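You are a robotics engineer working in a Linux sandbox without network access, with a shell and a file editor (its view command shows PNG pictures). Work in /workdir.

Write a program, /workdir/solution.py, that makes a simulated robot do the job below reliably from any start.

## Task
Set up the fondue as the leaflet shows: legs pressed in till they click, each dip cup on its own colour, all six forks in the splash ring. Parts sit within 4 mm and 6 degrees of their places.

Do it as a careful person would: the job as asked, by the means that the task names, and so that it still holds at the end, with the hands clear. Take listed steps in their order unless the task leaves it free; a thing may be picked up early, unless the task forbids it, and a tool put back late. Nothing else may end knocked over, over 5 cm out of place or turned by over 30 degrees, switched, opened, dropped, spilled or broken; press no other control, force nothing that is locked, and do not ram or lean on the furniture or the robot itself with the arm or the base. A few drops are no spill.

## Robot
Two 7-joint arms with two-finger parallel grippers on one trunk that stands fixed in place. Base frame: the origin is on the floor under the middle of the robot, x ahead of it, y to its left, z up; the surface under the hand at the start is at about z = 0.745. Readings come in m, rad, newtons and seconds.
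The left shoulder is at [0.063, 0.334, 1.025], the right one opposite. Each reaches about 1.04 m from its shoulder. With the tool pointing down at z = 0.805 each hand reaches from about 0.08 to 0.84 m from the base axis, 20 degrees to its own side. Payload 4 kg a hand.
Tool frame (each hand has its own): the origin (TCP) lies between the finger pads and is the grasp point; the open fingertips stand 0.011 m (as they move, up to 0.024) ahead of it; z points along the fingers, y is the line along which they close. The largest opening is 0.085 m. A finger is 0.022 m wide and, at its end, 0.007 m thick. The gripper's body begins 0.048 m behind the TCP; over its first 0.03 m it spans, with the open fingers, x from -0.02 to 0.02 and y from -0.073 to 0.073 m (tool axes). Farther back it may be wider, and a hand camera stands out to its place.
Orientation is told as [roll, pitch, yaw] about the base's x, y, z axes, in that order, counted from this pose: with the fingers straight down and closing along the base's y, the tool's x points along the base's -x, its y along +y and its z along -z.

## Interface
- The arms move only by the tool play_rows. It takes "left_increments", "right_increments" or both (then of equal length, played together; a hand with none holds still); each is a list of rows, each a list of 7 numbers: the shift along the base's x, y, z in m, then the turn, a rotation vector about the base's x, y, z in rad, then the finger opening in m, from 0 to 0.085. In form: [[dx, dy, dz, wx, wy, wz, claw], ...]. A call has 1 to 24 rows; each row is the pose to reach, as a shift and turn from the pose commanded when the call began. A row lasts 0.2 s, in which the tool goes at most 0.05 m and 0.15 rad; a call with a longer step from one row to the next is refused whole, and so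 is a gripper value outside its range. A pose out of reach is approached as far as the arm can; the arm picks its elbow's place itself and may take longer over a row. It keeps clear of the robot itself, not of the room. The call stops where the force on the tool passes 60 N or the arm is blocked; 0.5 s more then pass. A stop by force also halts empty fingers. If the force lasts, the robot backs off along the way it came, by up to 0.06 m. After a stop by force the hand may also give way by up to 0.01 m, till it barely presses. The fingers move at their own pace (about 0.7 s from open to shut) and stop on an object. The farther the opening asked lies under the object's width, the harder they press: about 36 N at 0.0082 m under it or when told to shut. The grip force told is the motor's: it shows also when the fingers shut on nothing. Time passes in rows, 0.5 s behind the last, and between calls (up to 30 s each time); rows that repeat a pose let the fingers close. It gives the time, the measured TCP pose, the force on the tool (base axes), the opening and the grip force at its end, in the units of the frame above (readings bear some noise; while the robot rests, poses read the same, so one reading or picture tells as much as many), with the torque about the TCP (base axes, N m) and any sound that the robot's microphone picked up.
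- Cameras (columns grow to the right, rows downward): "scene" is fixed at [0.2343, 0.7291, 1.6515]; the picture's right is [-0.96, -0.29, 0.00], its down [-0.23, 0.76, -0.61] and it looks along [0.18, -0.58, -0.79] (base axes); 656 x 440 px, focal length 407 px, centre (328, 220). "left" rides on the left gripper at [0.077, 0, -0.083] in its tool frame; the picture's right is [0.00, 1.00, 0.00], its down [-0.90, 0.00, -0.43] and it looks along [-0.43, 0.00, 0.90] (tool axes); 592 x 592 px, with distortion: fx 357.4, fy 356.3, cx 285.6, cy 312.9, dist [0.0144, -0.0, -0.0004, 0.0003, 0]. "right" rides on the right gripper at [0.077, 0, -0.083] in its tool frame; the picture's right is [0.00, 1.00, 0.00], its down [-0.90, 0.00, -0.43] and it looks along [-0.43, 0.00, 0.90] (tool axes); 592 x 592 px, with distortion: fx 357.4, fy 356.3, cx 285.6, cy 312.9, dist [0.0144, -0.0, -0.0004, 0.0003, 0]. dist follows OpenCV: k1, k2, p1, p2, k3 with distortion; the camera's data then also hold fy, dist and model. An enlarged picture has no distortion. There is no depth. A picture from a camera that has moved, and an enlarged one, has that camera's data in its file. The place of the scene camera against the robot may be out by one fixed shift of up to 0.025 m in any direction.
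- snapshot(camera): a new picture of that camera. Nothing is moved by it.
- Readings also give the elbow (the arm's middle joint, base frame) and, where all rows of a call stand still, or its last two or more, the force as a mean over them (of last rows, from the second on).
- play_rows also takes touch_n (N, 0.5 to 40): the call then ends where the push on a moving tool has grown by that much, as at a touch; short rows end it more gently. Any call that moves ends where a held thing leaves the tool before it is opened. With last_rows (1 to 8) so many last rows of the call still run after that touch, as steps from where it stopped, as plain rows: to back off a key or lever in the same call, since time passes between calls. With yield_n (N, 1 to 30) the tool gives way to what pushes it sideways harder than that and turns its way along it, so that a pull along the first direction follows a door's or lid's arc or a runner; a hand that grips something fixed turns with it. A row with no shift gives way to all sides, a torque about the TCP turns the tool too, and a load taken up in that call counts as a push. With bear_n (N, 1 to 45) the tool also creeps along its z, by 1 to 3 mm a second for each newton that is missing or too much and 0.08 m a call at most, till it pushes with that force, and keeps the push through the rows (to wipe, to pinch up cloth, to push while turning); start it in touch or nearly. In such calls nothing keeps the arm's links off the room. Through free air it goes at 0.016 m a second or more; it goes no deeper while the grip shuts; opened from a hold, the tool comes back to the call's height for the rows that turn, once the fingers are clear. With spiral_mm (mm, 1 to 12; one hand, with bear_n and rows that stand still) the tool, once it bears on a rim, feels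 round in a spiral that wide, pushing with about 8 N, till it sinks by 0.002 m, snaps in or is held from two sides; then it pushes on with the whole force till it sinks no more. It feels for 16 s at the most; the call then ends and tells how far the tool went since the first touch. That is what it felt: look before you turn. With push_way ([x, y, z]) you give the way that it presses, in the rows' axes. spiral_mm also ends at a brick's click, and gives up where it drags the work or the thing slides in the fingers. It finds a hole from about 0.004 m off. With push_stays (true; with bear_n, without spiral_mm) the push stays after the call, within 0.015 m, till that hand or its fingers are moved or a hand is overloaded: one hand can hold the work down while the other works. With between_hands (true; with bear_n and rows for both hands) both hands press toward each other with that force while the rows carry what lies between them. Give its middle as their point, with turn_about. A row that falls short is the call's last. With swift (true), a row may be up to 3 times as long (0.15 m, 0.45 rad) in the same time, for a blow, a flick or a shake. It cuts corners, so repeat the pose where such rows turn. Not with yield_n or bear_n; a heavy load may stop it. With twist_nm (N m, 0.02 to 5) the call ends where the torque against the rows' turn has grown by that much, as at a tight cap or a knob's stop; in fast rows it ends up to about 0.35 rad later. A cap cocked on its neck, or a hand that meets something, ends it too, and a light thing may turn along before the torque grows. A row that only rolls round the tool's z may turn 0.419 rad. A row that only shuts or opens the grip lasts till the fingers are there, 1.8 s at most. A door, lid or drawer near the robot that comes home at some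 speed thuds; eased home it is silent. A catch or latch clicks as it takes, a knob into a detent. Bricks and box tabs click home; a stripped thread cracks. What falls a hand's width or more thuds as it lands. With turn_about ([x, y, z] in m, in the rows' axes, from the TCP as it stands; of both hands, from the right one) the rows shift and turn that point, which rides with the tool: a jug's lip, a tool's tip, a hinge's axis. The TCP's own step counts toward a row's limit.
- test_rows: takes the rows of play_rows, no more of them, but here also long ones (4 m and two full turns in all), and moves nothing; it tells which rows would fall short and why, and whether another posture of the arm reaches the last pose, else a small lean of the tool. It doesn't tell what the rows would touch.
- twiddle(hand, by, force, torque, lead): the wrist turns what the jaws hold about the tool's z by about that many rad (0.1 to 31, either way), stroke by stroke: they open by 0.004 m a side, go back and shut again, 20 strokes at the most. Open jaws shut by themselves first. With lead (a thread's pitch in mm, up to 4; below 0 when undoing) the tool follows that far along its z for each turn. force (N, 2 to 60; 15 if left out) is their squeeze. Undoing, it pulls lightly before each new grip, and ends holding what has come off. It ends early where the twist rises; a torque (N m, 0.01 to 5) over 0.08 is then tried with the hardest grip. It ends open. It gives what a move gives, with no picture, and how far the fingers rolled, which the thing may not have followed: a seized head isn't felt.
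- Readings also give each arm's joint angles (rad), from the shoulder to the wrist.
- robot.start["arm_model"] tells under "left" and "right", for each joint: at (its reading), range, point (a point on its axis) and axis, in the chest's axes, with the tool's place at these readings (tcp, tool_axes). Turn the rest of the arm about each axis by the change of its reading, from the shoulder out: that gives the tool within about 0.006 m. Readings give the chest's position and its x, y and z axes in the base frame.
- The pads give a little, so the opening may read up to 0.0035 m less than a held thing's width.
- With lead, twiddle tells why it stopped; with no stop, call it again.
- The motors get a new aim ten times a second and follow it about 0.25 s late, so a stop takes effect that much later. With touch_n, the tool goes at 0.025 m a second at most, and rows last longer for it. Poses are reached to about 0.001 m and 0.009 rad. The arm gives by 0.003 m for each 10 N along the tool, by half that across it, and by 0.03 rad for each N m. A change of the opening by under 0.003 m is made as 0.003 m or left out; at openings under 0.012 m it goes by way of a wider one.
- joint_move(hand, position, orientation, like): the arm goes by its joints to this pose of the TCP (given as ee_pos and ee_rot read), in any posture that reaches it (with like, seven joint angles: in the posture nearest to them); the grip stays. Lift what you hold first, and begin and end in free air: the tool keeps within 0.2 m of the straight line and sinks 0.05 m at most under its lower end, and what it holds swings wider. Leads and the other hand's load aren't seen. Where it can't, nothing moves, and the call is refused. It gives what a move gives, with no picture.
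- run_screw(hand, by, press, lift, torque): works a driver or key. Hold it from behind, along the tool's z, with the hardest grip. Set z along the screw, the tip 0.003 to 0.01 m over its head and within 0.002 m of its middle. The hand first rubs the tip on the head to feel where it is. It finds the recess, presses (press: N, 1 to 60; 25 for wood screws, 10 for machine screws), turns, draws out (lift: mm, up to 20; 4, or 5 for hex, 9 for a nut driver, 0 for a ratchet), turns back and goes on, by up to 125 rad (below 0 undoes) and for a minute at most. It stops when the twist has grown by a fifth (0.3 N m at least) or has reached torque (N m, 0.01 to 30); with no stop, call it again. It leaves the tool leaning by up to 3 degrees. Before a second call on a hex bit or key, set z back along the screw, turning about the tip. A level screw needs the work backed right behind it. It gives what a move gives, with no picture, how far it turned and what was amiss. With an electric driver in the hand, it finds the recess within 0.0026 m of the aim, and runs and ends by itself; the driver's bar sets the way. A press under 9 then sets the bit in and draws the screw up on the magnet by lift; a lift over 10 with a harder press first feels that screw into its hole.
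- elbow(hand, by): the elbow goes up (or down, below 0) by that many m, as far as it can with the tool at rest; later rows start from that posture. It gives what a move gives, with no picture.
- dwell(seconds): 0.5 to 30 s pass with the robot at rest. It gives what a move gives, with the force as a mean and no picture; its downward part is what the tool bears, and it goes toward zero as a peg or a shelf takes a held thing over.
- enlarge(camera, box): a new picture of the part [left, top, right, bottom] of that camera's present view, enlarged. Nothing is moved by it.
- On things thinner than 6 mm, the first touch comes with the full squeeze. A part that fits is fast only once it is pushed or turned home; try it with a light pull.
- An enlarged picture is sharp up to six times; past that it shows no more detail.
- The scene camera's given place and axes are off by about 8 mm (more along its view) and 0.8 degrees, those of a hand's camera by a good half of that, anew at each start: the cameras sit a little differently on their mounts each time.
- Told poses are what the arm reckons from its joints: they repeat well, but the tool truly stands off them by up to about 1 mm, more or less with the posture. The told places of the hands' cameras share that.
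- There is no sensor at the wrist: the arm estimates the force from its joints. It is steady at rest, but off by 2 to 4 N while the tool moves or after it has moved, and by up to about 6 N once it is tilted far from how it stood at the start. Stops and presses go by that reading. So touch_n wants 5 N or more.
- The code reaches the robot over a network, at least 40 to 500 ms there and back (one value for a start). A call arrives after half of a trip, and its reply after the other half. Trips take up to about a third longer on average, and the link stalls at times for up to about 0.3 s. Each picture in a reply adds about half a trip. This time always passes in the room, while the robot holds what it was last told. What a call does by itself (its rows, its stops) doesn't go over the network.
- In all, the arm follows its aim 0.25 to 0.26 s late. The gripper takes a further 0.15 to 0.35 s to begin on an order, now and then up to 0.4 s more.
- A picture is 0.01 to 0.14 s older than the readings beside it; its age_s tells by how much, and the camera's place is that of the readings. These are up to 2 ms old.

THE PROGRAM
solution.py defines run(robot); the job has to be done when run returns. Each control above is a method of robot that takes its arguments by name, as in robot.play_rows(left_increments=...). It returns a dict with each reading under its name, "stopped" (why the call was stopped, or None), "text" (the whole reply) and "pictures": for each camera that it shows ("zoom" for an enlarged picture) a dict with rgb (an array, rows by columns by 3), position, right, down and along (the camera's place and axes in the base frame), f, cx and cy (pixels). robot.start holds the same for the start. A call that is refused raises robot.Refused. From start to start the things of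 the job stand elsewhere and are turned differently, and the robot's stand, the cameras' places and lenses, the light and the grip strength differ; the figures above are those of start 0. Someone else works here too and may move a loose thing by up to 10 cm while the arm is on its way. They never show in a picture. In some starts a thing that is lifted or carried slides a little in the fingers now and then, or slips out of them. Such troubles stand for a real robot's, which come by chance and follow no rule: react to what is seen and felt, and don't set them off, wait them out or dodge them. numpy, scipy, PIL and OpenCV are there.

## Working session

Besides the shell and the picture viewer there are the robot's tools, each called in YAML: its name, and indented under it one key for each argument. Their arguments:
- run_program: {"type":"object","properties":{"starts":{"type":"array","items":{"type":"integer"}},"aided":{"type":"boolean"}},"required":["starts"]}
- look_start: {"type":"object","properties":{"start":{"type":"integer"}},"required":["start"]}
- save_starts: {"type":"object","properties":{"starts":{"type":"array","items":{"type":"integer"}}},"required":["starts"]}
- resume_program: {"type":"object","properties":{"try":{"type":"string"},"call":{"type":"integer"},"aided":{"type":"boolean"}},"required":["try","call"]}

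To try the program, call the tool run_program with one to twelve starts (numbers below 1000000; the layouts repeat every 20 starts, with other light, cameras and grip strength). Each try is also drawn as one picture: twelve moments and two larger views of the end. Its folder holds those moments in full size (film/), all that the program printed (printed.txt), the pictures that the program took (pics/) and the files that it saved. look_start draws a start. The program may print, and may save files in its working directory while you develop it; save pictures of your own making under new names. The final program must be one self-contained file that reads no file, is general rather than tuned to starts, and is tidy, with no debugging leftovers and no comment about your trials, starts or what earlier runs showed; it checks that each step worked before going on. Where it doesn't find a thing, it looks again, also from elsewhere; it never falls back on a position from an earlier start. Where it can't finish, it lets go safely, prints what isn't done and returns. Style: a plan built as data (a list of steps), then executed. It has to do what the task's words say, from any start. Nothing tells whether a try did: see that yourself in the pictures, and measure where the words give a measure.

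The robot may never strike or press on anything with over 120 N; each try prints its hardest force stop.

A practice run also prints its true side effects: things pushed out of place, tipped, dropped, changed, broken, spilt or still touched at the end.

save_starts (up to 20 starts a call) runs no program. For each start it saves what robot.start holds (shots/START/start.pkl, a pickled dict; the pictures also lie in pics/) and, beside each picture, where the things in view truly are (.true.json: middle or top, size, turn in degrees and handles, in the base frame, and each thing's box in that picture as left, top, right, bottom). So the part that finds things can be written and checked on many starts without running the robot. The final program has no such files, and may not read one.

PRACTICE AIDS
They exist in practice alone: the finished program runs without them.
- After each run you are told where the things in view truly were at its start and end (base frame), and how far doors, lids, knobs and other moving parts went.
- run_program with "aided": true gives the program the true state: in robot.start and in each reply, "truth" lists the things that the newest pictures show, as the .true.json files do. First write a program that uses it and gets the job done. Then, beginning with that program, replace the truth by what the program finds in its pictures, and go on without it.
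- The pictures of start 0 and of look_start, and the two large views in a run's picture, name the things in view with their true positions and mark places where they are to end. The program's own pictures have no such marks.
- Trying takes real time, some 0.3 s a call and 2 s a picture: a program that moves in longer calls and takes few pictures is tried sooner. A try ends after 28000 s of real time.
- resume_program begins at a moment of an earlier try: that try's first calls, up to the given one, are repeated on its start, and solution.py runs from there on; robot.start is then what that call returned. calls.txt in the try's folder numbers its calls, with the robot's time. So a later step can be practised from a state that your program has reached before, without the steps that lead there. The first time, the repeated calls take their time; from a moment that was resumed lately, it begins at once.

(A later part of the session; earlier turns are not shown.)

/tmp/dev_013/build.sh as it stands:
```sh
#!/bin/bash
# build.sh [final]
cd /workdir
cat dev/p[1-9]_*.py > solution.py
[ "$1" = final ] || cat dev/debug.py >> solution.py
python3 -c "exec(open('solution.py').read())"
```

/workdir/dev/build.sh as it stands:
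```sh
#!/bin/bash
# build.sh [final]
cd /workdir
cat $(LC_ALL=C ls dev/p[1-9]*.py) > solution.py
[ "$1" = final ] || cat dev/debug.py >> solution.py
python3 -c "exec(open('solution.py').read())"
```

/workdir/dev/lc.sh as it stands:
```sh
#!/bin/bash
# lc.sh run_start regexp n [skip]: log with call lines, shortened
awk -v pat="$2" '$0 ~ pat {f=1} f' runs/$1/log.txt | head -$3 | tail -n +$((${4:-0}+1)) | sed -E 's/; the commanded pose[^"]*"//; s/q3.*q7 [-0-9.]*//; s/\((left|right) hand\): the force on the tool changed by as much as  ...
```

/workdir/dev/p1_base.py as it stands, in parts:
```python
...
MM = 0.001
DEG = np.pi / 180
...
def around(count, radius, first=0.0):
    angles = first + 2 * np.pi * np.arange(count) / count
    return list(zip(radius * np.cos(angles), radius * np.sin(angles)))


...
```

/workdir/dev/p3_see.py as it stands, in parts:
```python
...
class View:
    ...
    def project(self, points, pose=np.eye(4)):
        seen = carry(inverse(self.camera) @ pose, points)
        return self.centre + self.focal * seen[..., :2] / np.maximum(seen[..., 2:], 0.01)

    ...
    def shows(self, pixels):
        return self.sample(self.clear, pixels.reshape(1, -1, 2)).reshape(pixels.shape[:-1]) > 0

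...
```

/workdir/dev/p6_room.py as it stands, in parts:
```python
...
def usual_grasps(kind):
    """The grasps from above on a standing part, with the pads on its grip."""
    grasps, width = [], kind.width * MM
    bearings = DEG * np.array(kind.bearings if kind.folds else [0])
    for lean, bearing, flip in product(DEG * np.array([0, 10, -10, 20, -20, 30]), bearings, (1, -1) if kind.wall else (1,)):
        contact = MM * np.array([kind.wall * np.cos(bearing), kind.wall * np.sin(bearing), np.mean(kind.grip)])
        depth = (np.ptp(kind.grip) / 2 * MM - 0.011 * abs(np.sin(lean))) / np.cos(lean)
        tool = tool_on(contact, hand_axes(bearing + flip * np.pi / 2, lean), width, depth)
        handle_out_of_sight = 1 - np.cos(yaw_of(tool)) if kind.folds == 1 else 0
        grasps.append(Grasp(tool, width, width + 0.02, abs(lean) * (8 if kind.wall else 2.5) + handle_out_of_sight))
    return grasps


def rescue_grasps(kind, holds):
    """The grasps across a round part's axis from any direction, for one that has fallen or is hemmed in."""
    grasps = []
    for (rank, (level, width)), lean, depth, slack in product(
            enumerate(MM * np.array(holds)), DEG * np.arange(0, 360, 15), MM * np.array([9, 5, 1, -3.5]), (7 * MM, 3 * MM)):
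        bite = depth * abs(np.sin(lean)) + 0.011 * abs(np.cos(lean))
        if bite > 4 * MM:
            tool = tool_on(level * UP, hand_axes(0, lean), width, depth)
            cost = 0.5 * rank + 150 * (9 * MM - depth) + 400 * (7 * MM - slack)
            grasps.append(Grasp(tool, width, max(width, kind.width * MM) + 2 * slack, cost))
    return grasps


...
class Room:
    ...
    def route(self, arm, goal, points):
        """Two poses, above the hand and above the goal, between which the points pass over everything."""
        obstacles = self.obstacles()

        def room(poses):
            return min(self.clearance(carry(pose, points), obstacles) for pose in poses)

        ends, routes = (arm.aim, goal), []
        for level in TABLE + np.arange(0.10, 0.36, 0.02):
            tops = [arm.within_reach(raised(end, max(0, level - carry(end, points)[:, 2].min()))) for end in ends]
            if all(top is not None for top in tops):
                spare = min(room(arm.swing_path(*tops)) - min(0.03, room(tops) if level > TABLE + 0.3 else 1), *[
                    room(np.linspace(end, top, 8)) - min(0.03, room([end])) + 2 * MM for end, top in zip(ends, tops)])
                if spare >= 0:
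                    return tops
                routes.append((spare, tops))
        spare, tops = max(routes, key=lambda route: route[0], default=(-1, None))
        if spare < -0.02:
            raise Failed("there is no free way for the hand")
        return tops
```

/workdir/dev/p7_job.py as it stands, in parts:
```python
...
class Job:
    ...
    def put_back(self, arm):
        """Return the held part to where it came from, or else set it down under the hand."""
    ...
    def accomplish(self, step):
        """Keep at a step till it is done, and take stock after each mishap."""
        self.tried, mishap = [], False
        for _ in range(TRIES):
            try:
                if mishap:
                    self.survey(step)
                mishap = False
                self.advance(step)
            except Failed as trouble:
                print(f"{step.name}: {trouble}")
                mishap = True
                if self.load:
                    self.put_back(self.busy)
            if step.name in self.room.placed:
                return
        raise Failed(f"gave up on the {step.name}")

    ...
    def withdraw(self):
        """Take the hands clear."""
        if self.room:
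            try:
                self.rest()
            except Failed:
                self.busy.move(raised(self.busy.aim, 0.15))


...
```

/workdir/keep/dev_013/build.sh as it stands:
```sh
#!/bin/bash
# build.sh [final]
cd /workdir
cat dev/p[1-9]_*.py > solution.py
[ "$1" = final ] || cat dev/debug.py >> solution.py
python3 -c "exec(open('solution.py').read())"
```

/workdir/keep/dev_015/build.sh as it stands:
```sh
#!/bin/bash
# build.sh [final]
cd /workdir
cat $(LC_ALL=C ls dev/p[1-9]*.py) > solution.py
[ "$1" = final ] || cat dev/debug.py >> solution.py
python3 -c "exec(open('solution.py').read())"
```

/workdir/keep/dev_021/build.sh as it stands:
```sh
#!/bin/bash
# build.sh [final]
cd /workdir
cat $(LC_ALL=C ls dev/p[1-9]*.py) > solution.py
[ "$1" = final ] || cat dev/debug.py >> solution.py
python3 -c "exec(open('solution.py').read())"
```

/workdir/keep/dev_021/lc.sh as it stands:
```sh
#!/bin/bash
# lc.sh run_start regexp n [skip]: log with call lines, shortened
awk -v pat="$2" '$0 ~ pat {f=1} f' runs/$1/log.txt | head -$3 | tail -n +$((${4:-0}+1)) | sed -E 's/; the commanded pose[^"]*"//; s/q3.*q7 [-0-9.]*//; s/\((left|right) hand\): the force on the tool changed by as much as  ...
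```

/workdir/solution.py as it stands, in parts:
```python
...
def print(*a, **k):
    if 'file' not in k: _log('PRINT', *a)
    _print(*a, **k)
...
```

```bash
cd /workdir && sed -i 's/np.arange(0.10, 0.36, 0.02)/np.arange(0.10, 0.46, 0.02)/' dev/p6_room.py && dev/build.sh && (timeout 500 python3 dev/fallsim.py fork 7 17 3 12 > /tmp/f_a.txt 2>&1 & timeout 500 python3 dev/plansim.py $(seq 0 19) > /tmp/f_b.txt 2>&1; wait; grep -h -E 'FAIL|reach' /tmp/f_a.txt | cut -c1-150; cut -c1-230 /tmp/f_b.txt)
```

```text
    FAIL fork 5 [] no grasp reaches the part at [ 413.25 -381.67  751.3 ] tilt 90 yaw -93 clear 43 board [482. -59.] [2s]
    FAIL fork 2 [] no grasp reaches the part at [ 826.61 -170.19  751.3 ] tilt 90 yaw -174 clear 37 board [444.  78.] [2s]
    FAIL fork 5 [] no grasp reaches the part at [ 740.84 -153.51  751.3 ] tilt 90 yaw -111 clear 3 board [559.  60.] [2s]
    FAIL fork 6 [] no grasp reaches the part at [ 746.69 -272.65  751.3 ] tilt 90 yaw -110 clear 26 board [559.  60.] [2s]
[(('for', 'FAIL'), 4), (('for', 'ok'), 20)]
0 3s bu:l10 fl:l0 le:l0 le:l0 le:l0 wh:r0 bl:l0 ye:l0 gr:l0 po:l0 po:l0 sp:l0 fo:r0 fo:r0 fo:r0 fo:r0 fo:r0 fo:r0
1 3s bu:l20 fl:l0 le:l0 le:l0 le:l0 wh:l0 bl:l0 ye:l0 gr:l0 po:l0 po:l0 sp:l0 fo:r10 fo:r10 fo:r10 fo:r0 fo:r0 fo:r0
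2 3s bu:l0 fl:l0 le:l0 le:l0 le:l0 wh:r0 bl:l0 ye:l0 gr:l0 po:l0 po:l0 sp:l0 fo:r10 fo:r10 fo:r10 fo:r0 fo:r10 fo:r0
3 4s bu:l10 fl:l0 le:l0 le:l0 le:l0 wh:r0 bl:l0 ye:r0 gr:l0 po:l0 po:r0 sp:l0 fo:r10 fo:r0 fo:r10 fo:r0 fo:r0 fo:r0
4 4s bu:l0 fl:l0 le:l0 le:l0 le:l0 wh:r0 bl:l10 ye:l0 gr:l0 po:l0 po:r0 sp:l0 fo:r10 fo:r0 fo:r10 fo:r0 fo:r10 fo:r0
5 4s bu:l10 fl:l0 le:l0 le:l0 le:l0 wh:r10 bl:l0 ye:l0 gr:l0 po:l0 po:l0 sp:l0 fo:l10 fo:l20 fo:r0 fo:r20 fo:r10 fo:r10
6 4s bu:l0 fl:l10 le:l0 le:l0 le:l0 wh:r0 bl:l0 ye:l0 gr:l10 po:l0 po:l0 sp:l0 fo:l10 fo:l10 fo:r10 fo:r0 fo:r0 fo:r0
7 3s bu:l0 fl:l0 le:l0 le:l0 le:l0 wh:r0 bl:r0 ye:l20 gr:r0 po:l0 po:r0 sp:l0 fo:r0 fo:r0 fo:r0 fo:r0 fo:r0 fo:r0
8 4s bu:l10 fl:l0 le:l0 le:l0 le:l0 wh:r0 bl:l0 ye:l0 gr:l0 po:l0 po:r0 sp:l0 fo:r0 fo:r0 fo:r0 fo:r0 fo:r0 fo:r0
9 4s bu:l10 fl:l0(4) le:l0 le:l0 le:l0 wh:r0 bl:r0 ye:l0 gr:r0 po:l0 po:r0 sp:l0 fo:r0 fo:r0 fo:r0 fo:r0 fo:r0 fo:r0
10 4s bu:l0 fl:l0 le:l0 le:l0 le:l10 wh:r0 bl:r0 ye:r10 gr:r0 po:l0 po:r0 sp:l0 fo:r10 fo:r10 fo:r10 fo:r0 fo:r10 fo:r0
11 3s bu:l0 fl:l0 le:l0 le:l0 le:l0 wh:r0 bl:l0 ye:l0 gr:l0 po:l0 po:r0 sp:l0 fo:r10 fo:r0 fo:r10 fo:r0 fo:r0 fo:r0
12 4s bu:l0 fl:l0 le:l0 le:l0 le:l10 wh:r10 bl:l0 ye:r10 gr:l10 po:l0 po:r0 sp:l20 fo:r20 fo:r10 fo:r20 fo:r20 fo:r20 fo:r10
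13 4s bu:l10 fl:l0 le:l0 le:l0 le:l0 wh:r0 bl:l20 ye:r0 gr:r0 po:l0 po:r0 sp:l0 fo:r0 fo:r0 fo:r0 fo:r0 fo:r0 fo:r0
14 4s bu:l10 fl:l0 le:l0 le:l0 le:l0 wh:r0 bl:l10 ye:l0 gr:l0 po:l0 po:l0 sp:l0 fo:r10 fo:r0 fo:r10 fo:r0 fo:r0 fo:r0
15 3s bu:l10 fl:l0 le:l0 le:l0 le:l0 wh:l0 bl:l0 ye:l0 gr:l0 po:l0 po:r0 sp:l0 fo:r10 fo:r10 fo:r10 fo:r10 fo:r10 fo:r10
16 4s bu:l10 fl:l20 le:l0 le:l0 le:l0 wh:r10 bl:l0 ye:l0 gr:l0 po:l0 po:r0 sp:l0 fo:l10 fo:l10 fo:r10 fo:r0 fo:r10 fo:r0
17 4s bu:l10 fl:l0 le:l0 le:l0 le:l0 wh:l0 bl:l10 ye:l0 gr:r0 po:l0 po:r0 sp:l0 fo:r0 fo:r0 fo:r10 fo:r0 fo:r0 fo:r0
18 4s bu:l10 fl:l0 le:l0 le:l0 le:l0 wh:r0 bl:r0 ye:l0 gr:l0 po:l0 po:r0 sp:l0 fo:r0 fo:r0 fo:r0 fo:r0 fo:r0 fo:r0
19 4s bu:l10 fl:l0 le:l0 le:l0 le:l0 wh:r0 bl:l0 ye:l0 gr:l0 po:l0 po:l0 sp:l0 fo:r10 fo:r0 fo:r10 fo:r0 fo:r10 fo:r0
```

```bash
cd /workdir && dev/build.sh final && awk 'length>120{print FILENAME": "FNR": "length": "$0}' dev/p[1-9]*.py; python3 -m pyflakes solution.py 2>&1 | head; python3 -m pycodestyle --max-line-length=120 solution.py 2>&1 | head; python3 - <<'E'
import ast,re,collections
s=open('solution.py').read(); t=ast.parse(s)
words=collections.Counter(re.findall(r'[A-Za-z_]\w*',s))
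names=set()
for n in ast.walk(t):
    if isinstance(n,(ast.FunctionDef,ast.ClassDef)): names.add(n.name)
    elif isinstance(n,ast.Name) and isinstance(n.ctx,ast.Store): names.add(n.id)
    elif isinstance(n,ast.alias): names.add(n.asname or n.name)
    elif isinstance(n,ast.arg): names.add(n.arg)
print([n for n in names if words[n]<2])
for f in ast.walk(t):
    if isinstance(f,ast.FunctionDef):
        st={n.id for n in ast.walk(f) if isinstance(n,ast.Name) and isinstance(n.ctx,ast.Store)}|{a.arg for a in f.args.args}
        ld={n.id for n in ast.walk(f) if isinstance(n,ast.Name) and isinstance(n.ctx,ast.Load)}
        u=st-ld-{'_','self'}
        if u: print(f.name,u)
E
grep -n -B3 -A1 '^# -----' solution.py | grep -v '^--$' | cut -c1-80 | head -90
```

```text
dev/p5b_stray.py: 55: 121:     body = MM * np.array([(x, y, z) for z in np.linspace(bottom + 4, top - 4, 5) for x, y in around(4, 0.7 * radius, z)])
dev/p5b_stray.py: 83: 122:     views = [view for view in views if view.shows(view.project(place + 0.03 * np.array([*np.eye(3), *-np.eye(3)]))).any()]
dev/p6_room.py: 80: 124:     for lean, bearing, flip in product(DEG * np.array([0, 10, -10, 20, -20, 30]), bearings, (1, -1) if kind.wall else (1,)):
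dev/p6_room.py: 93: 124:             enumerate(MM * np.array(holds)), DEG * np.arange(0, 360, 15), MM * np.array([9, 5, 1, -3.5]), (7 * MM, 3 * MM)):
python3.13: No module named pyflakes
python3.13: No module named pycodestyle
['run']
27-    """A step did not work out."""
28-
29-
30:# ---------------------------------------------------------------- poses (4 x
31-
91-    return [upright(0, 0, 0, 2 * np.pi * index / count) for index in range(co
92-
93-
94:# ---------------------------------------------------------------- the hand
95-
129-    return np.vstack(finger_blocks(opening) + [body, camera])
130-
131-
132:# ---------------------------------------------------------------- the parts
133-
297-LEAFLET = Shape(lines=[((0, -205, 5), (0, 205, 5)), ((48, -195, 88), (48, 19
298-                + [((0, y, 5), (140, y, 247)) for y in (-210.5, 210.5)])
299-
300:# ---------------------------------------------------------------- seeing
301-
504-    return poses[peaks[np.argsort(-score.ravel()[peaks])[:count]]]
505-
506-
507:# ---------------------------------------------------------------- the arms
508-
642-        return self.view_of(self.robot.enlarge(camera=self.name, box=box)["p
643-
644-
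645:# ---------------------------------------------------------------- finding t
646-
812-    return found
813-
814-
815:# ---------------------------------------------------------------- finding a
816-
915-    return Thing(kind, pose, colour, np.sqrt(support * contrast(views, masks
916-
917-
918:# ---------------------------------------------------------------- the plan
919-
946-]
947-
948-
949:# ---------------------------------------------------------------- ways to h
950-
1024-    return grasps
1025-
1026-
1027:# ---------------------------------------------------------------- what sta
1028-
1245-        return tops
1246-
1247-
1248:# ---------------------------------------------------------------- doing th
1249-
```

```bash
cd /workdir && cat > /tmp/e.py <<'E'
import sys; sys.path.insert(0,'dev'); from sub import sub
sub('p5b_stray.py','''    body = MM * np.array([(x, y, z) for z in np.linspace(bottom + 4, top - 4, 5) for x, y in around(4, 0.7 * radius, z)])
''','''    levels = np.linspace(bottom + 4, top - 4, 5)
    body = MM * np.array([(x, y, z) for z in levels for x, y in around(4, 0.7 * radius, z)])
''')
sub('p5b_stray.py','''    views = [view for view in views if view.shows(view.project(place + 0.03 * np.array([*np.eye(3), *-np.eye(3)]))).any()]
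''','''    nearby = place + 0.03 * np.array([*np.eye(3), *-np.eye(3)])
    views = [view for view in views if view.shows(view.project(nearby)).any()]
''')
sub('p6_room.py','''    bearings = DEG * np.array(kind.bearings if kind.folds else [0])
    for lean, bearing, flip in product(DEG * np.array([0, 10, -10, 20, -20, 30]), bearings, (1, -1) if kind.wall else (1,)):
''','''    leans = DEG * np.array([0, 10, -10, 20, -20, 30])
    bearings = DEG * np.array(kind.bearings if kind.folds else [0])
    for lean, bearing, flip in product(leans, bearings, (1, -1) if kind.wall else (1,)):
''')
sub('p6_room.py','''    grasps = []
    for (rank, (level, width)), lean, depth, slack in product(
            enumerate(MM * np.array(holds)), DEG * np.arange(0, 360, 15), MM * np.array([9, 5, 1, -3.5]), (7 * MM, 3 * MM)):
''','''    grasps = []
    leans, depths, slacks = DEG * np.arange(0, 360, 15), MM * np.array([9, 5, 1, -3.5]), MM * np.array([7, 3])
    for (rank, (level, width)), lean, depth, slack in product(enumerate(MM * np.array(holds)), leans, depths, slacks):
''')
sub('p3_see.py','\n# ---------------------------------------------------------------- seeing','\n\n# ---------------------------------------------------------------- seeing') if not open('dev/p3_see.py').read().startswith('\n\n') and open('dev/p3_see.py').read().startswith('\n') else None
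sub('p7_job.py','''        """Take the hands clear."""
        if self.room:
''','''        """Set down what is still held and take the hands clear."""
        if self.load:
            self.put_back(self.busy)
        if self.room:
''')
sub('p7_job.py','''    except Failed as trouble:
        print("Stopped:", trouble)
''','''    except (Failed, robot.Refused) as trouble:
        print("Stopped:", trouble)
''')
E
python3 /tmp/e.py; for f in dev/p[1-9]*.py; do echo $f $(head -c 3 $f | od -c | head -1) '|' $(tail -c 3 $f | od -c | head -1); done
```

```text
dev/p1_base.py 0000000 " " " | 0000000 \n \n \n
dev/p2_parts.py 0000000 # - | 0000000 ) \n \n
dev/p3_see.py 0000000 # - | 0000000 ] ] \n
dev/p4_arm.py 0000000 \n \n # | 0000000 ] ) \n
dev/p5_find.py 0000000 \n \n # | 0000000 n d \n
dev/p5b_stray.py 0000000 \n \n # | 0000000 ) ) \n
dev/p6_room.py 0000000 \n \n # | 0000000 s \n \n
dev/p7_job.py 0000000 \n # | 0000000 " ) \n
```

```bash
cd /workdir && python3 - <<'E'
import glob
fs=sorted(glob.glob('dev/p[1-9]*.py'))
for i,f in enumerate(fs):
    s=open(f).read().strip('\n')+'\n'
    open(f,'w').write(('\n\n' if i else '')+s)
print(fs)
E
dev/build.sh final && awk 'length>120' solution.py | wc -l && python3 - <<'E'
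import re
s=open('/workdir/solution.py').read()
print(len(re.findall(r'\n\n\n\n',s)), [m.start() for m in re.finditer(r'[^\n]\n\n?# -----',s)], len(re.findall(r' +\n',s)))
E
dev/build.sh; echo "_SEED=5" >> solution.py; cat dev/slips.py >> solution.py; echo '_CHANCE = {BURNER: 0, REGULATOR: 0, LEG: 0, CUP: 0, POT_RING: 0, POT: 0, SPLASH_RING: 0, FORK: 1}' >> solution.py
```

```text
['dev/p1_base.py', 'dev/p2_parts.py', 'dev/p3_see.py', 'dev/p4_arm.py', 'dev/p5_find.py', 'dev/p5b_stray.py', 'dev/p6_room.py', 'dev/p7_job.py']
0
0 [] 0
```

run_program:
  starts: [1,3,4,7,9,12,13,16]
  aided: true

```text
start 1: the program ran to its end; ended at 1238 s after 581 calls; force stops 0; side effects: none; picture: runs/022_start1/film.png
truly, at the start (base frame, m): fondue board middle [0.378, 0.148, 0.755], turned -92.0 degrees; burner cup middle [0.25, 0.394, 0.762], turned -174.0 degrees; flame regulator middle [0.376, 0.392, 0.756], turned -8.0 degrees; pot ring middle [0.355, 0.604, 0.751], turned 110.0 degrees; fondue pot middle [0.354, -0.185, 0.787], turned -108.0 degrees; splash ring middle [0.597, 0.547, 0.756], turned -2.0 degrees; fondue fork middle [0.492, -0.146, 0.842], turned -88.0 degrees; fondue fork middle [0.493, -0.191, 0.842], turned -88.0 degrees; fondue fork middle [0.495, -0.236, 0.842], turned -88.0 degrees; fondue fork middle [0.542, -0.145, 0.842], turned -88.0 degrees; fondue fork middle [0.543, -0.189, 0.842], turned -88.0 degrees; fondue fork middle [0.545, -0.234, 0.842], turned -88.0 degrees; green dip cup middle [0.617, 0.167, 0.765], turned 35.0 degrees; yellow dip cup middle [0.638, 0.074, 0.765], turned 0.0 degrees; blue dip cup middle [0.474, 0.4, 0.765], turned 82.0 degrees; white dip cup middle [0.541, 0.046, 0.765], turned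 -77.0 degrees
truly, at the end (base frame, m): fondue board middle [0.378, 0.148, 0.755], turned -92.0 degrees; burner cup middle [0.378, 0.148, 0.77], turned 35.0 degrees; flame regulator middle [0.379, 0.148, 0.79], turned -61.0 degrees; pot ring middle [0.371, 0.159, 0.827], turned 29.0 degrees; fondue pot middle [0.39, 0.11, 0.869], turned -71.0 degrees; splash ring middle [0.378, 0.147, 0.916], turned -31.0 degrees; fondue fork middle [0.379, 0.193, 0.928], turned 67.0 degrees; fondue fork middle [0.338, 0.125, 0.928], turned -151.0 degrees; fondue fork middle [0.418, 0.169, 0.928], turned -29.0 degrees; fondue fork middle [0.338, 0.171, 0.928], turned -155.0 degrees; fondue fork middle [0.377, 0.1, 0.928], turned 104.0 degrees; fondue fork middle [0.418, 0.123, 0.928], turned -89.0 degrees; green dip cup middle [0.33, 0.271, 0.773], turned 70.0 degrees; yellow dip cup middle [0.325, 0.027, 0.773], turned -76.0 degrees; blue dip cup middle [0.431, 0.268, 0.773], turned 65.0 degrees; white dip cup middle [0.425, 0.025, 0.773], turned -79.0 degrees
fork 1: the part has slipped out of the fingers
fork 2: the part has slipped out of the fingers
fork 3: the part has slipped out of the fingers
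fork 4: the part has slipped out of the fingers
fork 5: the part has slipped out of the fingers
fork 6: the part has slipped out of the fingers
The fondue is set up.

start 3: the program ran to its end; ended at 1790 s after 784 calls; force stops 0; side effects: none; picture: runs/022_start3/film.png
truly, at the start (base frame, m): fondue board middle [0.444, 0.078, 0.755], turned -87.0 degrees; burner cup middle [0.323, 0.3, 0.762], turned -92.0 degrees; flame regulator middle [0.418, 0.319, 0.756], turned -163.0 degrees; pot ring middle [0.362, 0.532, 0.751], turned -176.0 degrees; fondue pot middle [0.394, -0.297, 0.787], turned -117.0 degrees; splash ring middle [0.549, 0.448, 0.756], turned 0.0 degrees; fondue fork middle [0.544, -0.183, 0.842], turned -93.0 degrees; fondue fork middle [0.541, -0.228, 0.842], turned -93.0 degrees; fondue fork middle [0.539, -0.273, 0.842], turned -93.0 degrees; fondue fork middle [0.594, -0.186, 0.842], turned -93.0 degrees; fondue fork middle [0.591, -0.231, 0.842], turned -93.0 degrees; fondue fork middle [0.589, -0.276, 0.842], turned -93.0 degrees; green dip cup middle [0.639, 0.025, 0.765], turned 48.0 degrees; yellow dip cup middle [0.654, -0.08, 0.765], turned -59.0 degrees; blue dip cup middle [0.631, 0.184, 0.765], turned -33.0 degrees; white dip cup middle [0.686, -0.257, 0.765], turned -173.0 degrees
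truly, at the end (base frame, m): fondue board middle [0.444, 0.078, 0.755], turned -87.0 degrees; burner cup middle [0.444, 0.078, 0.77], turned 84.0 degrees; flame regulator middle [0.445, 0.078, 0.79], turned 123.0 degrees; pot ring middle [0.439, 0.066, 0.827], turned 153.0 degrees; fondue pot middle [0.46, 0.041, 0.869], turned -67.0 degrees; splash ring middle [0.445, 0.077, 0.916], turned -27.0 degrees; fondue fork middle [0.406, 0.052, 0.928], turned -117.0 degrees; fondue fork middle [0.483, 0.102, 0.928], turned -15.0 degrees; fondue fork middle [0.442, 0.123, 0.928], turned -30.0 degrees; fondue fork middle [0.447, 0.031, 0.928], turned -48.0 degrees; fondue fork middle [0.669, -0.021, 0.752], turned 35.0 degrees; green dip cup middle [0.387, 0.196, 0.773], turned 126.0 degrees; yellow dip cup middle [0.402, -0.048, 0.773], turned -100.0 degrees; blue dip cup middle [0.487, 0.202, 0.773], turned -29.0 degrees; white dip cup middle [0.501, -0.04, 0.773], turned -7.0 degrees; stand leg middle [0.402, 0.141, 0.793], turned -106.0 degrees
burner cup: the fingers did not close on the part
fork 1: the part has slipped out of the fingers
fork 2: the part has slipped out of the fingers
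fork 3: the part has slipped out of the fingers
fork 4: the part has slipped out of the fingers
fork 5: the part has slipped out of the fingers
fork 5: the fingers met something on the way down
fork 5: the fingers met something on the way down
fork 5: the fingers met something on the way down
fork 5: the fingers met something on the way down
fork 5: the fingers met something on the way down
fork 5: the fingers met something on the way down
fork 5: the fingers met something on the way down
fork 5: the fingers met something on the way down
GAVE UP gave up on the fork 5
fork 6: the fingers met something on the way down
The fondue is set up.

start 4: the program ran to its end; ended at 5043 s after 1723 calls; force stops 0; side effects: none; picture: runs/022_start4/film.png
truly, at the start (base frame, m): fondue board middle [0.459, 0.1, 0.755], turned -86.0 degrees; burner cup middle [0.354, 0.406, 0.762], turned 37.0 degrees; flame regulator middle [0.451, 0.325, 0.756], turned -122.0 degrees; pot ring middle [0.362, 0.566, 0.751], turned -5.0 degrees; fondue pot middle [0.378, -0.335, 0.787], turned -78.0 degrees; splash ring middle [0.58, 0.478, 0.756], turned 49.0 degrees; fondue fork middle [0.518, -0.181, 0.842], turned -93.0 degrees; fondue fork middle [0.516, -0.225, 0.842], turned -93.0 degrees; fondue fork middle [0.514, -0.27, 0.842], turned -93.0 degrees; fondue fork middle [0.568, -0.183, 0.842], turned -93.0 degrees; fondue fork middle [0.566, -0.228, 0.842], turned -93.0 degrees; fondue fork middle [0.564, -0.273, 0.842], turned -93.0 degrees; green dip cup middle [0.294, 0.059, 0.765], turned 25.0 degrees; yellow dip cup middle [0.615, 0.157, 0.765], turned -88.0 degrees; blue dip cup middle [0.654, -0.064, 0.765], turned -163.0 degrees; white dip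 cup middle [0.657, -0.227, 0.765], turned -62.0 degrees
truly, at the end (base frame, m): fondue board middle [0.46, 0.099, 0.755], turned -86.0 degrees; burner cup middle [0.46, 0.1, 0.77], turned -5.0 degrees; pot ring middle [0.472, 0.101, 0.827], turned -86.0 degrees; fondue pot middle [0.475, 0.065, 0.869], turned -65.0 degrees; splash ring middle [0.458, 0.1, 0.916], turned 38.0 degrees; fondue fork middle [0.464, 0.055, 0.928], turned -21.0 degrees; fondue fork middle [0.415, 0.118, 0.928], turned -112.0 degrees; fondue fork middle [0.494, 0.128, 0.928], turned -176.0 degrees; fondue fork middle [0.422, 0.072, 0.928], turned 122.0 degrees; fondue fork middle [0.501, 0.083, 0.928], turned 53.0 degrees; fondue fork middle [0.452, 0.146, 0.928], turned 19.0 degrees; green dip cup middle [0.401, 0.217, 0.773], turned 59.0 degrees; yellow dip cup middle [0.419, -0.026, 0.773], turned -55.0 degrees; blue dip cup middle [0.501, 0.223, 0.773], turned -165.0 degrees; white dip cup middle [0.518, -0.019, 0.773], turned 107.0 degrees; stand leg middle [0.417, 0.163, 0.793], turned -107.0 degrees
fork 1: the part has slipped out of the fingers
fork 1: the part has slipped out of the fingers
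fork 2: the part has slipped out of the fingers
fork 2: the part does not go into its seat
fork 3: the part was not found
fork 3: the part has slipped out of the fingers
fork 4: the fingers did not close on the part
fork 4: no grasp reaches the part
fork 4: no grasp reaches the part
fork 4: the fingers met something on the way down
fork 4: no grasp reaches the part
fork 4: no grasp reaches the part
fork 4: the part does not sit right
fork 5: the part was not found
fork 5: the part has slipped out of the fingers
fork 5: the part does not sit right
fork 5: the part was not found
fork 5: the fingers met something on the way down
fork 5: the part does not sit right
fork 6: the part has slipped out of the fingers
The fondue is set up.

start 7: the program ran to its end; ended at 6343 s after 2028 calls; force stops 0; side effects: fondue fork stand tipped; fondue fork1 is still touched; fondue fork3 is still touched; picture: runs/022_start7/film.png
truly, at the start (base frame, m): fondue board middle [0.482, -0.059, 0.755], turned -94.0 degrees; burner cup middle [0.34, 0.162, 0.762], turned 24.0 degrees; flame regulator middle [0.451, 0.165, 0.756], turned -106.0 degrees; pot ring middle [0.369, 0.329, 0.751], turned -21.0 degrees; fondue pot middle [0.371, -0.379, 0.787], turned -92.0 degrees; splash ring middle [0.637, 0.342, 0.756], turned -71.0 degrees; fondue fork middle [0.495, -0.342, 0.842], turned -85.0 degrees; fondue fork middle [0.499, -0.387, 0.842], turned -85.0 degrees; fondue fork middle [0.502, -0.431, 0.842], turned -85.0 degrees; fondue fork middle [0.545, -0.338, 0.842], turned -85.0 degrees; fondue fork middle [0.549, -0.383, 0.842], turned -85.0 degrees; fondue fork middle [0.552, -0.428, 0.842], turned -85.0 degrees; green dip cup middle [0.674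, -0.153, 0.765], turned 142.0 degrees; yellow dip cup middle [0.742, 0.178, 0.765], turned 67.0 degrees; blue dip cup middle [0.678, -0.001, 0.765], turned 158.0 degrees; white dip cup middle [0.664, -0.312, 0.765], turned -151.0 degrees
truly, at the end (base frame, m): fondue board middle [0.482, -0.059, 0.755], turned -94.0 degrees; burner cup middle [0.482, -0.06, 0.77], turned 20.0 degrees; flame regulator middle [0.483, -0.06, 0.79], turned -124.0 degrees; pot ring middle [0.495, -0.061, 0.827], turned -93.0 degrees; fondue pot middle [0.486, -0.101, 0.869], turned -83.0 degrees; splash ring middle [0.481, -0.063, 0.916], turned -125.0 degrees; fondue fork middle [0.524, -0.385, 0.752], turned -112.0 degrees; fondue fork middle [0.208, 0.038, 0.787], turned -95.0 degrees; fondue fork middle [0.509, -0.024, 0.929], turned -64.0 degrees; fondue fork middle [0.193, -0.006, 0.749], turned -48.0 degrees; fondue fork middle [0.461, -0.021, 0.928], turned -173.0 degrees; green dip cup middle [0.44, 0.066, 0.773], turned 109.0 degrees; yellow dip cup middle [0.425, -0.178, 0.773], turned 33.0 degrees; blue dip cup middle [0.54, 0.06, 0.773], turned 169.0 degrees; white dip cup middle [0.524, -0.184, 0.773], turned -139.0 degrees; stand leg middle [0.44, -0.123, 0.793], turned -109.0 degrees
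fork 1: the part has slipped out of the fingers
fork 2: the part has slipped out of the fingers
fork 3: the part has slipped out of the fingers
fork 3: the part does not go into its seat
fork 3: no grasp reaches the part
fork 3: no grasp reaches the part
fork 3: no grasp reaches the part
fork 3: no grasp reaches the part
fork 3: no grasp reaches the part
fork 3: no grasp reaches the part
fork 3: no grasp reaches the part
GAVE UP gave up on the fork 3
fork 4: no grasp reaches the part
fork 4: no grasp reaches the part
fork 4: no grasp reaches the part
fork 4: no grasp reaches the part
fork 4: no grasp reaches the part
fork 4: no grasp reaches the part
fork 4: no grasp reaches the part
fork 4: no grasp reaches the part
fork 4: no grasp reaches the part
GAVE UP gave up on the fork 4
fork 5: no grasp reaches the part
fork 5: no grasp reaches the part
fork 5: no grasp reaches the part
fork 5: no grasp reaches the part
fork 5: no grasp reaches the part
fork 5: no grasp reaches the part
fork 5: no grasp reaches the part
fork 5: no grasp reaches the part
fork 5: no grasp reaches the part
GAVE UP gave up on the fork 5
fork 6: no grasp reaches the part
fork 6: no grasp reaches the part
fork 6: no grasp reaches the part
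fork 6: no grasp reaches the part
fork 6: no grasp reaches the part
fork 6: no grasp reaches the part
fork 6: no grasp reaches the part
fork 6: no grasp reaches the part
fork 6: no grasp reaches the part
GAVE UP gave up on the fork 6
The fondue is set up.

start 9: the program ran to its end; ended at 1291 s after 595 calls; force stops 0; side effects: none; picture: runs/022_start9/film.png
truly, at the start (base frame, m): fondue board middle [0.385, 0.073, 0.755], turned 90.0 degrees; burner cup middle [0.333, 0.352, 0.762], turned -39.0 degrees; flame regulator middle [0.481, 0.294, 0.756], turned -101.0 degrees; pot ring middle [0.383, 0.534, 0.751], turned -79.0 degrees; fondue pot middle [0.416, -0.276, 0.787], turned -96.0 degrees; splash ring middle [0.58, 0.456, 0.756], turned -62.0 degrees; fondue fork middle [0.534, -0.182, 0.842], turned -79.0 degrees; fondue fork middle [0.542, -0.226, 0.842], turned -79.0 degrees; fondue fork middle [0.551, -0.27, 0.842], turned -79.0 degrees; fondue fork middle [0.583, -0.173, 0.842], turned -79.0 degrees; fondue fork middle [0.592, -0.217, 0.842], turned -79.0 degrees; fondue fork middle [0.6, -0.261, 0.842], turned -79.0 degrees; green dip cup middle [0.548, 0.03, 0.765], turned -45.0 degrees; yellow dip cup middle [0.649, -0.009, 0.765], turned 3.0 degrees; blue dip cup middle [0.687, -0.111, 0.765], turned 129.0 degrees; white dip cup middle [0.716, -0.208, 0.765], turned 54.0 degrees
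truly, at the end (base frame, m): fondue board middle [0.385, 0.072, 0.755], turned 90.0 degrees; burner cup middle [0.385, 0.073, 0.77], turned -99.0 degrees; flame regulator middle [0.385, 0.072, 0.79], turned -120.0 degrees; pot ring middle [0.392, 0.061, 0.827], turned -150.0 degrees; fondue pot middle [0.372, 0.11, 0.869], turned 111.0 degrees; splash ring middle [0.385, 0.072, 0.916], turned -90.0 degrees; fondue fork middle [0.345, 0.094, 0.928], turned 1.0 degrees; fondue fork middle [0.424, 0.095, 0.928], turned -63.0 degrees; fondue fork middle [0.345, 0.049, 0.928], turned 15.0 degrees; fondue fork middle [0.385, 0.118, 0.928], turned 105.0 degrees; fondue fork middle [0.425, 0.049, 0.928], turned -149.0 degrees; fondue fork middle [0.385, 0.026, 0.928], turned -33.0 degrees; green dip cup middle [0.436, -0.049, 0.773], turned -90.0 degrees; yellow dip cup middle [0.435, 0.194, 0.773], turned 48.0 degrees; blue dip cup middle [0.335, -0.05, 0.773], turned 159.0 degrees; white dip cup middle [0.336, 0.194, 0.773], turned 129.0 degrees
fork 1: the part has slipped out of the fingers
fork 2: the part has slipped out of the fingers
fork 3: the part has slipped out of the fingers
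fork 4: the part has slipped out of the fingers
fork 5: the part has slipped out of the fingers
fork 6: the part has slipped out of the fingers
The fondue is set up.

start 12: the program ran to its end; ended at 1903 s after 877 calls; force stops 0; side effects: none; picture: runs/022_start12/film.png
truly, at the start (base frame, m): fondue board middle [0.559, 0.06, 0.755], turned -90.0 degrees; burner cup middle [0.405, 0.135, 0.762], turned 91.0 degrees; flame regulator middle [0.508, 0.343, 0.756], turned 167.0 degrees; pot ring middle [0.557, 0.516, 0.751], turned 13.0 degrees; fondue pot middle [0.52, -0.284, 0.787], turned 80.0 degrees; splash ring middle [0.793, 0.526, 0.756], turned 146.0 degrees; fondue fork middle [0.64, -0.15, 0.842], turned -90.0 degrees; fondue fork middle [0.64, -0.195, 0.842], turned -90.0 degrees; fondue fork middle [0.64, -0.24, 0.842], turned -90.0 degrees; fondue fork middle [0.69, -0.15, 0.842], turned -90.0 degrees; fondue fork middle [0.69, -0.195, 0.842], turned -90.0 degrees; fondue fork middle [0.69, -0.24, 0.842], turned -90.0 degrees; green dip cup middle [0.738, 0.062, 0.765], turned -56.0 degrees; yellow dip cup middle [0.755, -0.055, 0.765], turned 37.0 degrees; blue dip cup middle [0.73, 0.196, 0.765], turned -167.0 degrees; white dip cup middle [0.804, -0.206, 0.765], turned -156.0 degrees
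truly, at the end (base frame, m): fondue board middle [0.559, 0.06, 0.755], turned -90.0 degrees; fondue pot middle [0.573, 0.022, 0.869], turned -70.0 degrees; splash ring middle [0.559, 0.06, 0.916], turned 30.0 degrees; fondue fork middle [0.562, -0.067, 0.773], turned 21.0 degrees; fondue fork middle [0.559, 0.105, 0.928], turned -44.0 degrees; fondue fork middle [0.599, 0.037, 0.928], turned 90.0 degrees; fondue fork middle [0.599, 0.083, 0.928], turned -90.0 degrees; green dip cup middle [0.508, 0.182, 0.773], turned -85.0 degrees; yellow dip cup middle [0.51, -0.063, 0.773], turned 98.0 degrees; blue dip cup middle [0.608, 0.182, 0.773], turned 179.0 degrees; white dip cup middle [0.61, -0.063, 0.773], turned -36.0 degrees; stand leg middle [0.635, 0.06, 0.793], turned -108.0 degrees
burner cup: the part is not where it was
fork 1: the part has slipped out of the fingers
fork 2: the part has slipped out of the fingers
fork 3: the part has slipped out of the fingers
fork 4: the part has slipped out of the fingers
fork 5: the part has slipped out of the fingers
fork 6: no grasp reaches the part
fork 6: no grasp reaches the part
fork 6: no grasp reaches the part
fork 6: no grasp reaches the part
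fork 6: no grasp reaches the part
fork 6: no grasp reaches the part
fork 6: no grasp reaches the part
fork 6: no grasp reaches the part
fork 6: no grasp reaches the part
GAVE UP gave up on the fork 6
The fondue is set up.

start 13: the program ran to its end; ended at 1630 s after 785 calls; force stops 0; side effects: none; picture: runs/022_start13/film.png
truly, at the start (base frame, m): fondue board middle [0.407, -0.055, 0.755], turned -85.0 degrees; burner cup middle [0.288, 0.213, 0.762], turned -112.0 degrees; flame regulator middle [0.389, 0.167, 0.756], turned 102.0 degrees; pot ring middle [0.334, 0.388, 0.751], turned 112.0 degrees; fondue pot middle [0.332, -0.335, 0.787], turned 8.0 degrees; splash ring middle [0.555, 0.388, 0.756], turned 145.0 degrees; fondue fork middle [0.492, -0.28, 0.842], turned -90.0 degrees; fondue fork middle [0.492, -0.325, 0.842], turned -90.0 degrees; fondue fork middle [0.492, -0.37, 0.842], turned -90.0 degrees; fondue fork middle [0.542, -0.28, 0.842], turned -90.0 degrees; fondue fork middle [0.542, -0.325, 0.842], turned -90.0 degrees; fondue fork middle [0.542, -0.37, 0.842], turned -90.0 degrees; green dip cup middle [0.584, -0.203, 0.765], turned 5.0 degrees; yellow dip cup middle [0.586, -0.06, 0.765], turned -71.0 degrees; blue dip cup middle [0.717, 0.212, 0.765], turned 31.0 degrees; white dip cup middle [0.62, -0.303, 0.765], turned -19.0 degrees
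truly, at the end (base frame, m): fondue board middle [0.407, -0.055, 0.755], turned -85.0 degrees; burner cup middle [0.407, -0.055, 0.77], turned -137.0 degrees; pot ring middle [0.4, -0.044, 0.827], turned 35.0 degrees; fondue pot middle [0.424, -0.092, 0.869], turned -66.0 degrees; splash ring middle [0.407, -0.054, 0.916], turned -26.0 degrees; fondue fork middle [0.404, -0.008, 0.928], turned 49.0 degrees; fondue fork middle [0.41, -0.099, 0.928], turned -42.0 degrees; fondue fork middle [0.448, -0.073, 0.928], turned -147.0 degrees; fondue fork middle [0.365, -0.033, 0.928], turned 9.0 degrees; fondue fork middle [0.368, -0.078, 0.928], turned -1.0 degrees; fondue fork middle [0.445, -0.028, 0.928], turned 33.0 degrees; green dip cup middle [0.347, 0.062, 0.773], turned 55.0 degrees; yellow dip cup middle [0.368, -0.181, 0.773], turned -121.0 degrees; blue dip cup middle [0.447, 0.07, 0.773], turned 12.0 degrees; white dip cup middle [0.467, -0.172, 0.773], turned 106.0 degrees; stand leg middle [0.483, -0.049, 0.793], turned -119.0 degrees
splash ring: the arm was stopped on its way
splash ring: the arm was stopped on its way
fork 1: the part has slipped out of the fingers
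fork 2: the part has slipped out of the fingers
fork 3: the part has slipped out of the fingers
fork 4: the part has slipped out of the fingers
fork 4: the part does not sit right
fork 4: the part does not go into its seat
fork 5: the part has slipped out of the fingers
fork 6: the part has slipped out of the fingers
fork 6: the fingers met something on the way down
The fondue is set up.

start 16: the program ran to its end; ended at 2176 s after 1001 calls; force stops 0; side effects: none; picture: runs/022_start16/film.png
truly, at the start (base frame, m): fondue board middle [0.41, 0.13, 0.755], turned -90.0 degrees; burner cup middle [0.257, 0.238, 0.762], turned -76.0 degrees; flame regulator middle [0.259, 0.345, 0.756], turned 81.0 degrees; pot ring middle [0.366, 0.537, 0.751], turned 78.0 degrees; fondue pot middle [0.36, -0.199, 0.787], turned 85.0 degrees; splash ring middle [0.606, 0.532, 0.756], turned -72.0 degrees; fondue fork middle [0.486, -0.099, 0.842], turned -97.0 degrees; fondue fork middle [0.48, -0.143, 0.842], turned -97.0 degrees; fondue fork middle [0.475, -0.188, 0.842], turned -97.0 degrees; fondue fork middle [0.536, -0.105, 0.842], turned -97.0 degrees; fondue fork middle [0.53, -0.15, 0.842], turned -97.0 degrees; fondue fork middle [0.524, -0.194, 0.842], turned -97.0 degrees; green dip cup middle [0.621, 0.029, 0.765], turned 24.0 degrees; yellow dip cup middle [0.558, 0.179, 0.765], turned -83.0 degrees; blue dip cup middle [0.636, 0.172, 0.765], turned -98.0 degrees; white dip cup middle [0.632, -0.159, 0.765], turned 0.0 degrees
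truly, at the end (base frame, m): fondue board middle [0.41, 0.13, 0.755], turned -90.0 degrees; burner cup middle [0.41, 0.131, 0.77], turned 156.0 degrees; pot ring middle [0.404, 0.141, 0.827], turned 30.0 degrees; fondue pot middle [0.423, 0.092, 0.869], turned -70.0 degrees; splash ring middle [0.41, 0.13, 0.916], turned -90.0 degrees; fondue fork middle [0.409, 0.084, 0.928], turned -60.0 degrees; fondue fork middle [0.37, 0.153, 0.928], turned -52.0 degrees; fondue fork middle [0.41, 0.176, 0.928], turned -22.0 degrees; fondue fork middle [0.524, 0.028, 0.752], turned -2.0 degrees; fondue fork middle [0.37, 0.107, 0.928], turned 179.0 degrees; fondue fork middle [0.45, 0.153, 0.928], turned 128.0 degrees; green dip cup middle [0.36, 0.252, 0.773], turned 36.0 degrees; yellow dip cup middle [0.361, 0.008, 0.773], turned -64.0 degrees; blue dip cup middle [0.46, 0.253, 0.773], turned -82.0 degrees; white dip cup middle [0.46, 0.008, 0.773], turned -15.0 degrees; stand leg middle [0.372, 0.064, 0.793], turned 179.0 degrees
burner cup: the fingers did not close on the part
leg 2: the part has slipped out of the fingers
fork 1: the part has slipped out of the fingers
fork 2: the part has slipped out of the fingers
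fork 3: the part has slipped out of the fingers
fork 4: the part has slipped out of the fingers
fork 5: the part has slipped out of the fingers
fork 6: no grasp reaches the part
fork 6: no grasp reaches the part
fork 6: the part was not found
fork 6: no grasp reaches the part
fork 6: no grasp reaches the part
fork 6: no grasp reaches the part
fork 6: no grasp reaches the part
fork 6: no grasp reaches the part
fork 6: no grasp reaches the part
GAVE UP gave up on the fork 6
The fondue is set up.
```

```bash
cd /workdir; dev/lc.sh 022_start13 'STEP splash' 14 0 260; dev/lc.sh 022_start13 'PRINT splash' 60 18 220 | grep -v 'lies\|review' | head -40
```

```text
 409.1 c227 STEP splash ring 0.0s [555.1 388.5 745. ] yaw 25.3 tilt 0.0 left cost 0.5 lean 0->0 w 57 seat [407.5 -54.6 904.9] yaw -25.4 tilt 0.0
 409.1 c228 . joint r [ 330. -487.6 1139.8] F [-0.3, 0.8, -0.6] w 84.8 
 423.3 c229 . l [ 330. 392.5 1140.1] F [2.5, 1.1, 0.1] w 77.3 
 424.7 c230 . joint l [554.9 387.4 858.8] F [2.0, 2.3, 0.8] w 77.3 
 428.3 c231 . l [555. 388.6 827.4] F [1.6, 0.8, 0.6] w 77.3 
 429.1 c232 locate SPLASH_RING sure 0.78 d [ 0.5 -0. 0. ] dyaw 0.0 [555.6 388.4 745. ] yaw 25.4 tilt 0.0 [67]
 429.1 c233 . l {'touch_n': 7} [555.1 388.7 776.5] F [2.7, 0.4, 1.0] w 77.3 
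 432.2 c234 . l [555.2 388.7 776.8] F [2.2, 0.5, 1.2] w 56.8 
 434.0 c235 . l [554.8 388.6 837.2] F [1.5, 0.2, -1.7] w 56.8 
 435.2 c236 . l [555. 388.2 969.7] F [0.9, 1.0, -0.1] w 34.4 ['heard: thud', 'stopped in row 4 (left hand): the held thing left the tool; the commanded pose is now the measured one']
 436.7 c236 PRINT splash ring: the arm was stopped on its way
 436.7 c237 . joint l [555.1 388.7 877.1] F [1.8, 0.9, 1.4] w 0.0 
 438.3 c238 . l [554.9 388.8 876.9] F [1.8, 1.0, 1.2] w 84.8 
 439.9 c239 . joint l [ 325.9 54.7 1080.7] F [3.0, 0.7, 0.1] w 84.8 
 476.4 c259 . l [565.9 388.6 828.1] F [2.1, -0.4, 0.4] w 76.7 
 477.3 c260 locate SPLASH_RING sure 0.78 d [-0.2 -0.3 0. ] dyaw 0.1 [565.5 388.5 745. ] yaw 22.8 tilt 0.0 [76]
 477.3 c261 . l {'touch_n': 7} [565.5 388.5 776.1] F [1.2, 0.2, 1.4] w 76.7 
 480.4 c262 . l [564.9 388.6 776.8] F [1.9, 0.1, 0.3] w 55.7 
 482.1 c263 . l [565.6 388.6 836.9] F [0.9, 1.3, -1.8] w 55.7 
 483.6 c264 . l [565.1 388.7 977.9] F [2.4, 1.0, -0.3] w 32.5 ['heard: thud', 'stopped in row 4 (left hand): the held thing left the tool; the commanded pose is now the measured one']
 485.4 c264 PRINT splash ring: the arm was stopped on its way
 485.4 c265 . joint l [565. 388.5 876.6] F [1.5, 0.3, -0.2] w 0.0 
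 487.0 c266 . l [565. 388.6 876.7] F [1.6, 0.1, -0.3] w 85.1 
 488.7 c267 . joint l [ 382.4 -21.9 1080.4] F [2.8, 0.9, -0.6] w 85.1 
 492.9 c269 . joint l [ 593. -21.8 1060.2] F [0.7, 0.8, 0.3] w 85.1 
 496.3 c271 . joint l [ 622.7 198.3 1070.1] F [1.5, -1.4, 0.0] w 85.1 
 498.7 c273 . joint l [ 422.8 228. 1100.3] F [3.1, 0.1, -0.2] w 85.1 
 501.5 c275 . joint l [ 329.5 392.7 1140.6] F [2.4, -2.1, -0.2] w 85.1 
 504.8 c276 . joint r [ 383.1 -87.4 1079.4] F [-0.3, 0.9, 0.9] w 84.8 
 508.2 c278 . joint r [ 593.4 -87.8 1060. ] F [0.7, -1.7, 1.9] w 84.8 
 511.0 c280 . joint r [ 622.7 -307.5 1070.3] F [2.3, 1.2, 0.4] w 84.8 
 513.2 c282 . joint r [ 422.7 -337.7 1099.9] F [2.5, -0.7, 1.7] w 84.8 
 515.9 c283 STOCK 2.7s 77 84 new: SPL(569,393 s0.68) | old: FOR(542,-280 s0.84) FOR(492,-371 s0.89) FOR(492,-280 s0.79) FOR(542,-370 s0.88) FOR(492,-325 s0.84) FOR(542,-325 s0.86)
 515.9 c283 STEP splash ring 0.0s [569.3 392.7 745. ] yaw 22.6 tilt 0.0 left cost 1.0 lean 0->0 w 57 seat [407.8 -54.5 904.9] yaw -145.3 tilt 0.0
 515.9 c284 . joint r [ 329.6 -487.9 1140. ] F [1.9, 0.0, 0.8] w 84.8 
 523.6 c285 . l [ 329.7 392.5 1140.4] F [1.9, 1.4, 0.3] w 77.3 
 524.9 c286 . joint l [569.4 393. 855.6] F [0.8, 1.2, 1.0] w 77.3 
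 534.3 c287 . l [569.6 392.5 827.6] F [1.1, 0.7, -0.5] w 77.3 
 535.1 c288 locate SPLASH_RING sure 0.84 d [-0.2 -0.9 0. ] dyaw -0.1 [569.1 391.8 745. ] yaw 22.5 tilt 0.0 [85]
 535.1 c289 . l {'touch_n': 7} [569.2 391.9 776.3] F [2.5, -0.2, 0.9] w 77.3 
 538.3 c290 . l [569.2 391.5 776.5] F [2.8, -0.1, 0.5] w 56.8 
 540.2 c291 . l [569.1 391.9 836.7] F [1.3, 1.4, -2.7] w 56.8 
 541.4 c292 . l [568.5 392. 977.2] F [1.6, 0.2, -2.3] w 56.8 
 542.9 c293 . joint l [408.3 -54.4 976.8] F [0.8, 1.3, -2.0] w 56.3 
 549.4 c294 . l [407.9 -54.3 969.5] F [1.3, 1.0, -1.1] w 56.3 
 550.2 c295 load 0.50 0.86 slid [ 0.3 -0.1 -0.6] turned deg [ 0. 0.1 -4. ] foot [ 0.3 -0.1 -0.6] [86]
 550.2 c295 host 0.98 0.98 0.57 [407.8 -54.3 826.9] yaw -65.7 tilt 0.4 
 550.2 c296 . l [407.3 -53.8 951.3] F [2.1, 0.1, -2.1] w 56.3 
 551.6 c297 . l {'touch_n': 7} [407.6 -54.5 935.7] F [1.9, 0.3, 1.8] w 56.3 ["stopped in row 8 ]
 554.1 c297 let go at [407.5 -55. 904.8] yaw -145.3 tilt 0.2 level 159.8
 554.1 c298 . l [407.6 -54.5 935.7] F [2.0, 0.1, 1.8] w 77.6 
 555.3 c299 . l [407.3 -53.7 987. ] F [1.3, -0.7, -0.9] w 77.6 
 556.5 c300 inspect SPLASH_RING True sure 0.79 off [-0. -0.2 0.3] dyaw -0.1 tilt 0.2 [87]
 556.5 c300 STEP fork 1 0.3s [ 542.3 -280.1 757.3] yaw -0.0 tilt 0.1 right cost 1.3 lean 0->0 w 14 seat [403.7 -8.7 843.5] yaw 49.7 tilt 0.0
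```

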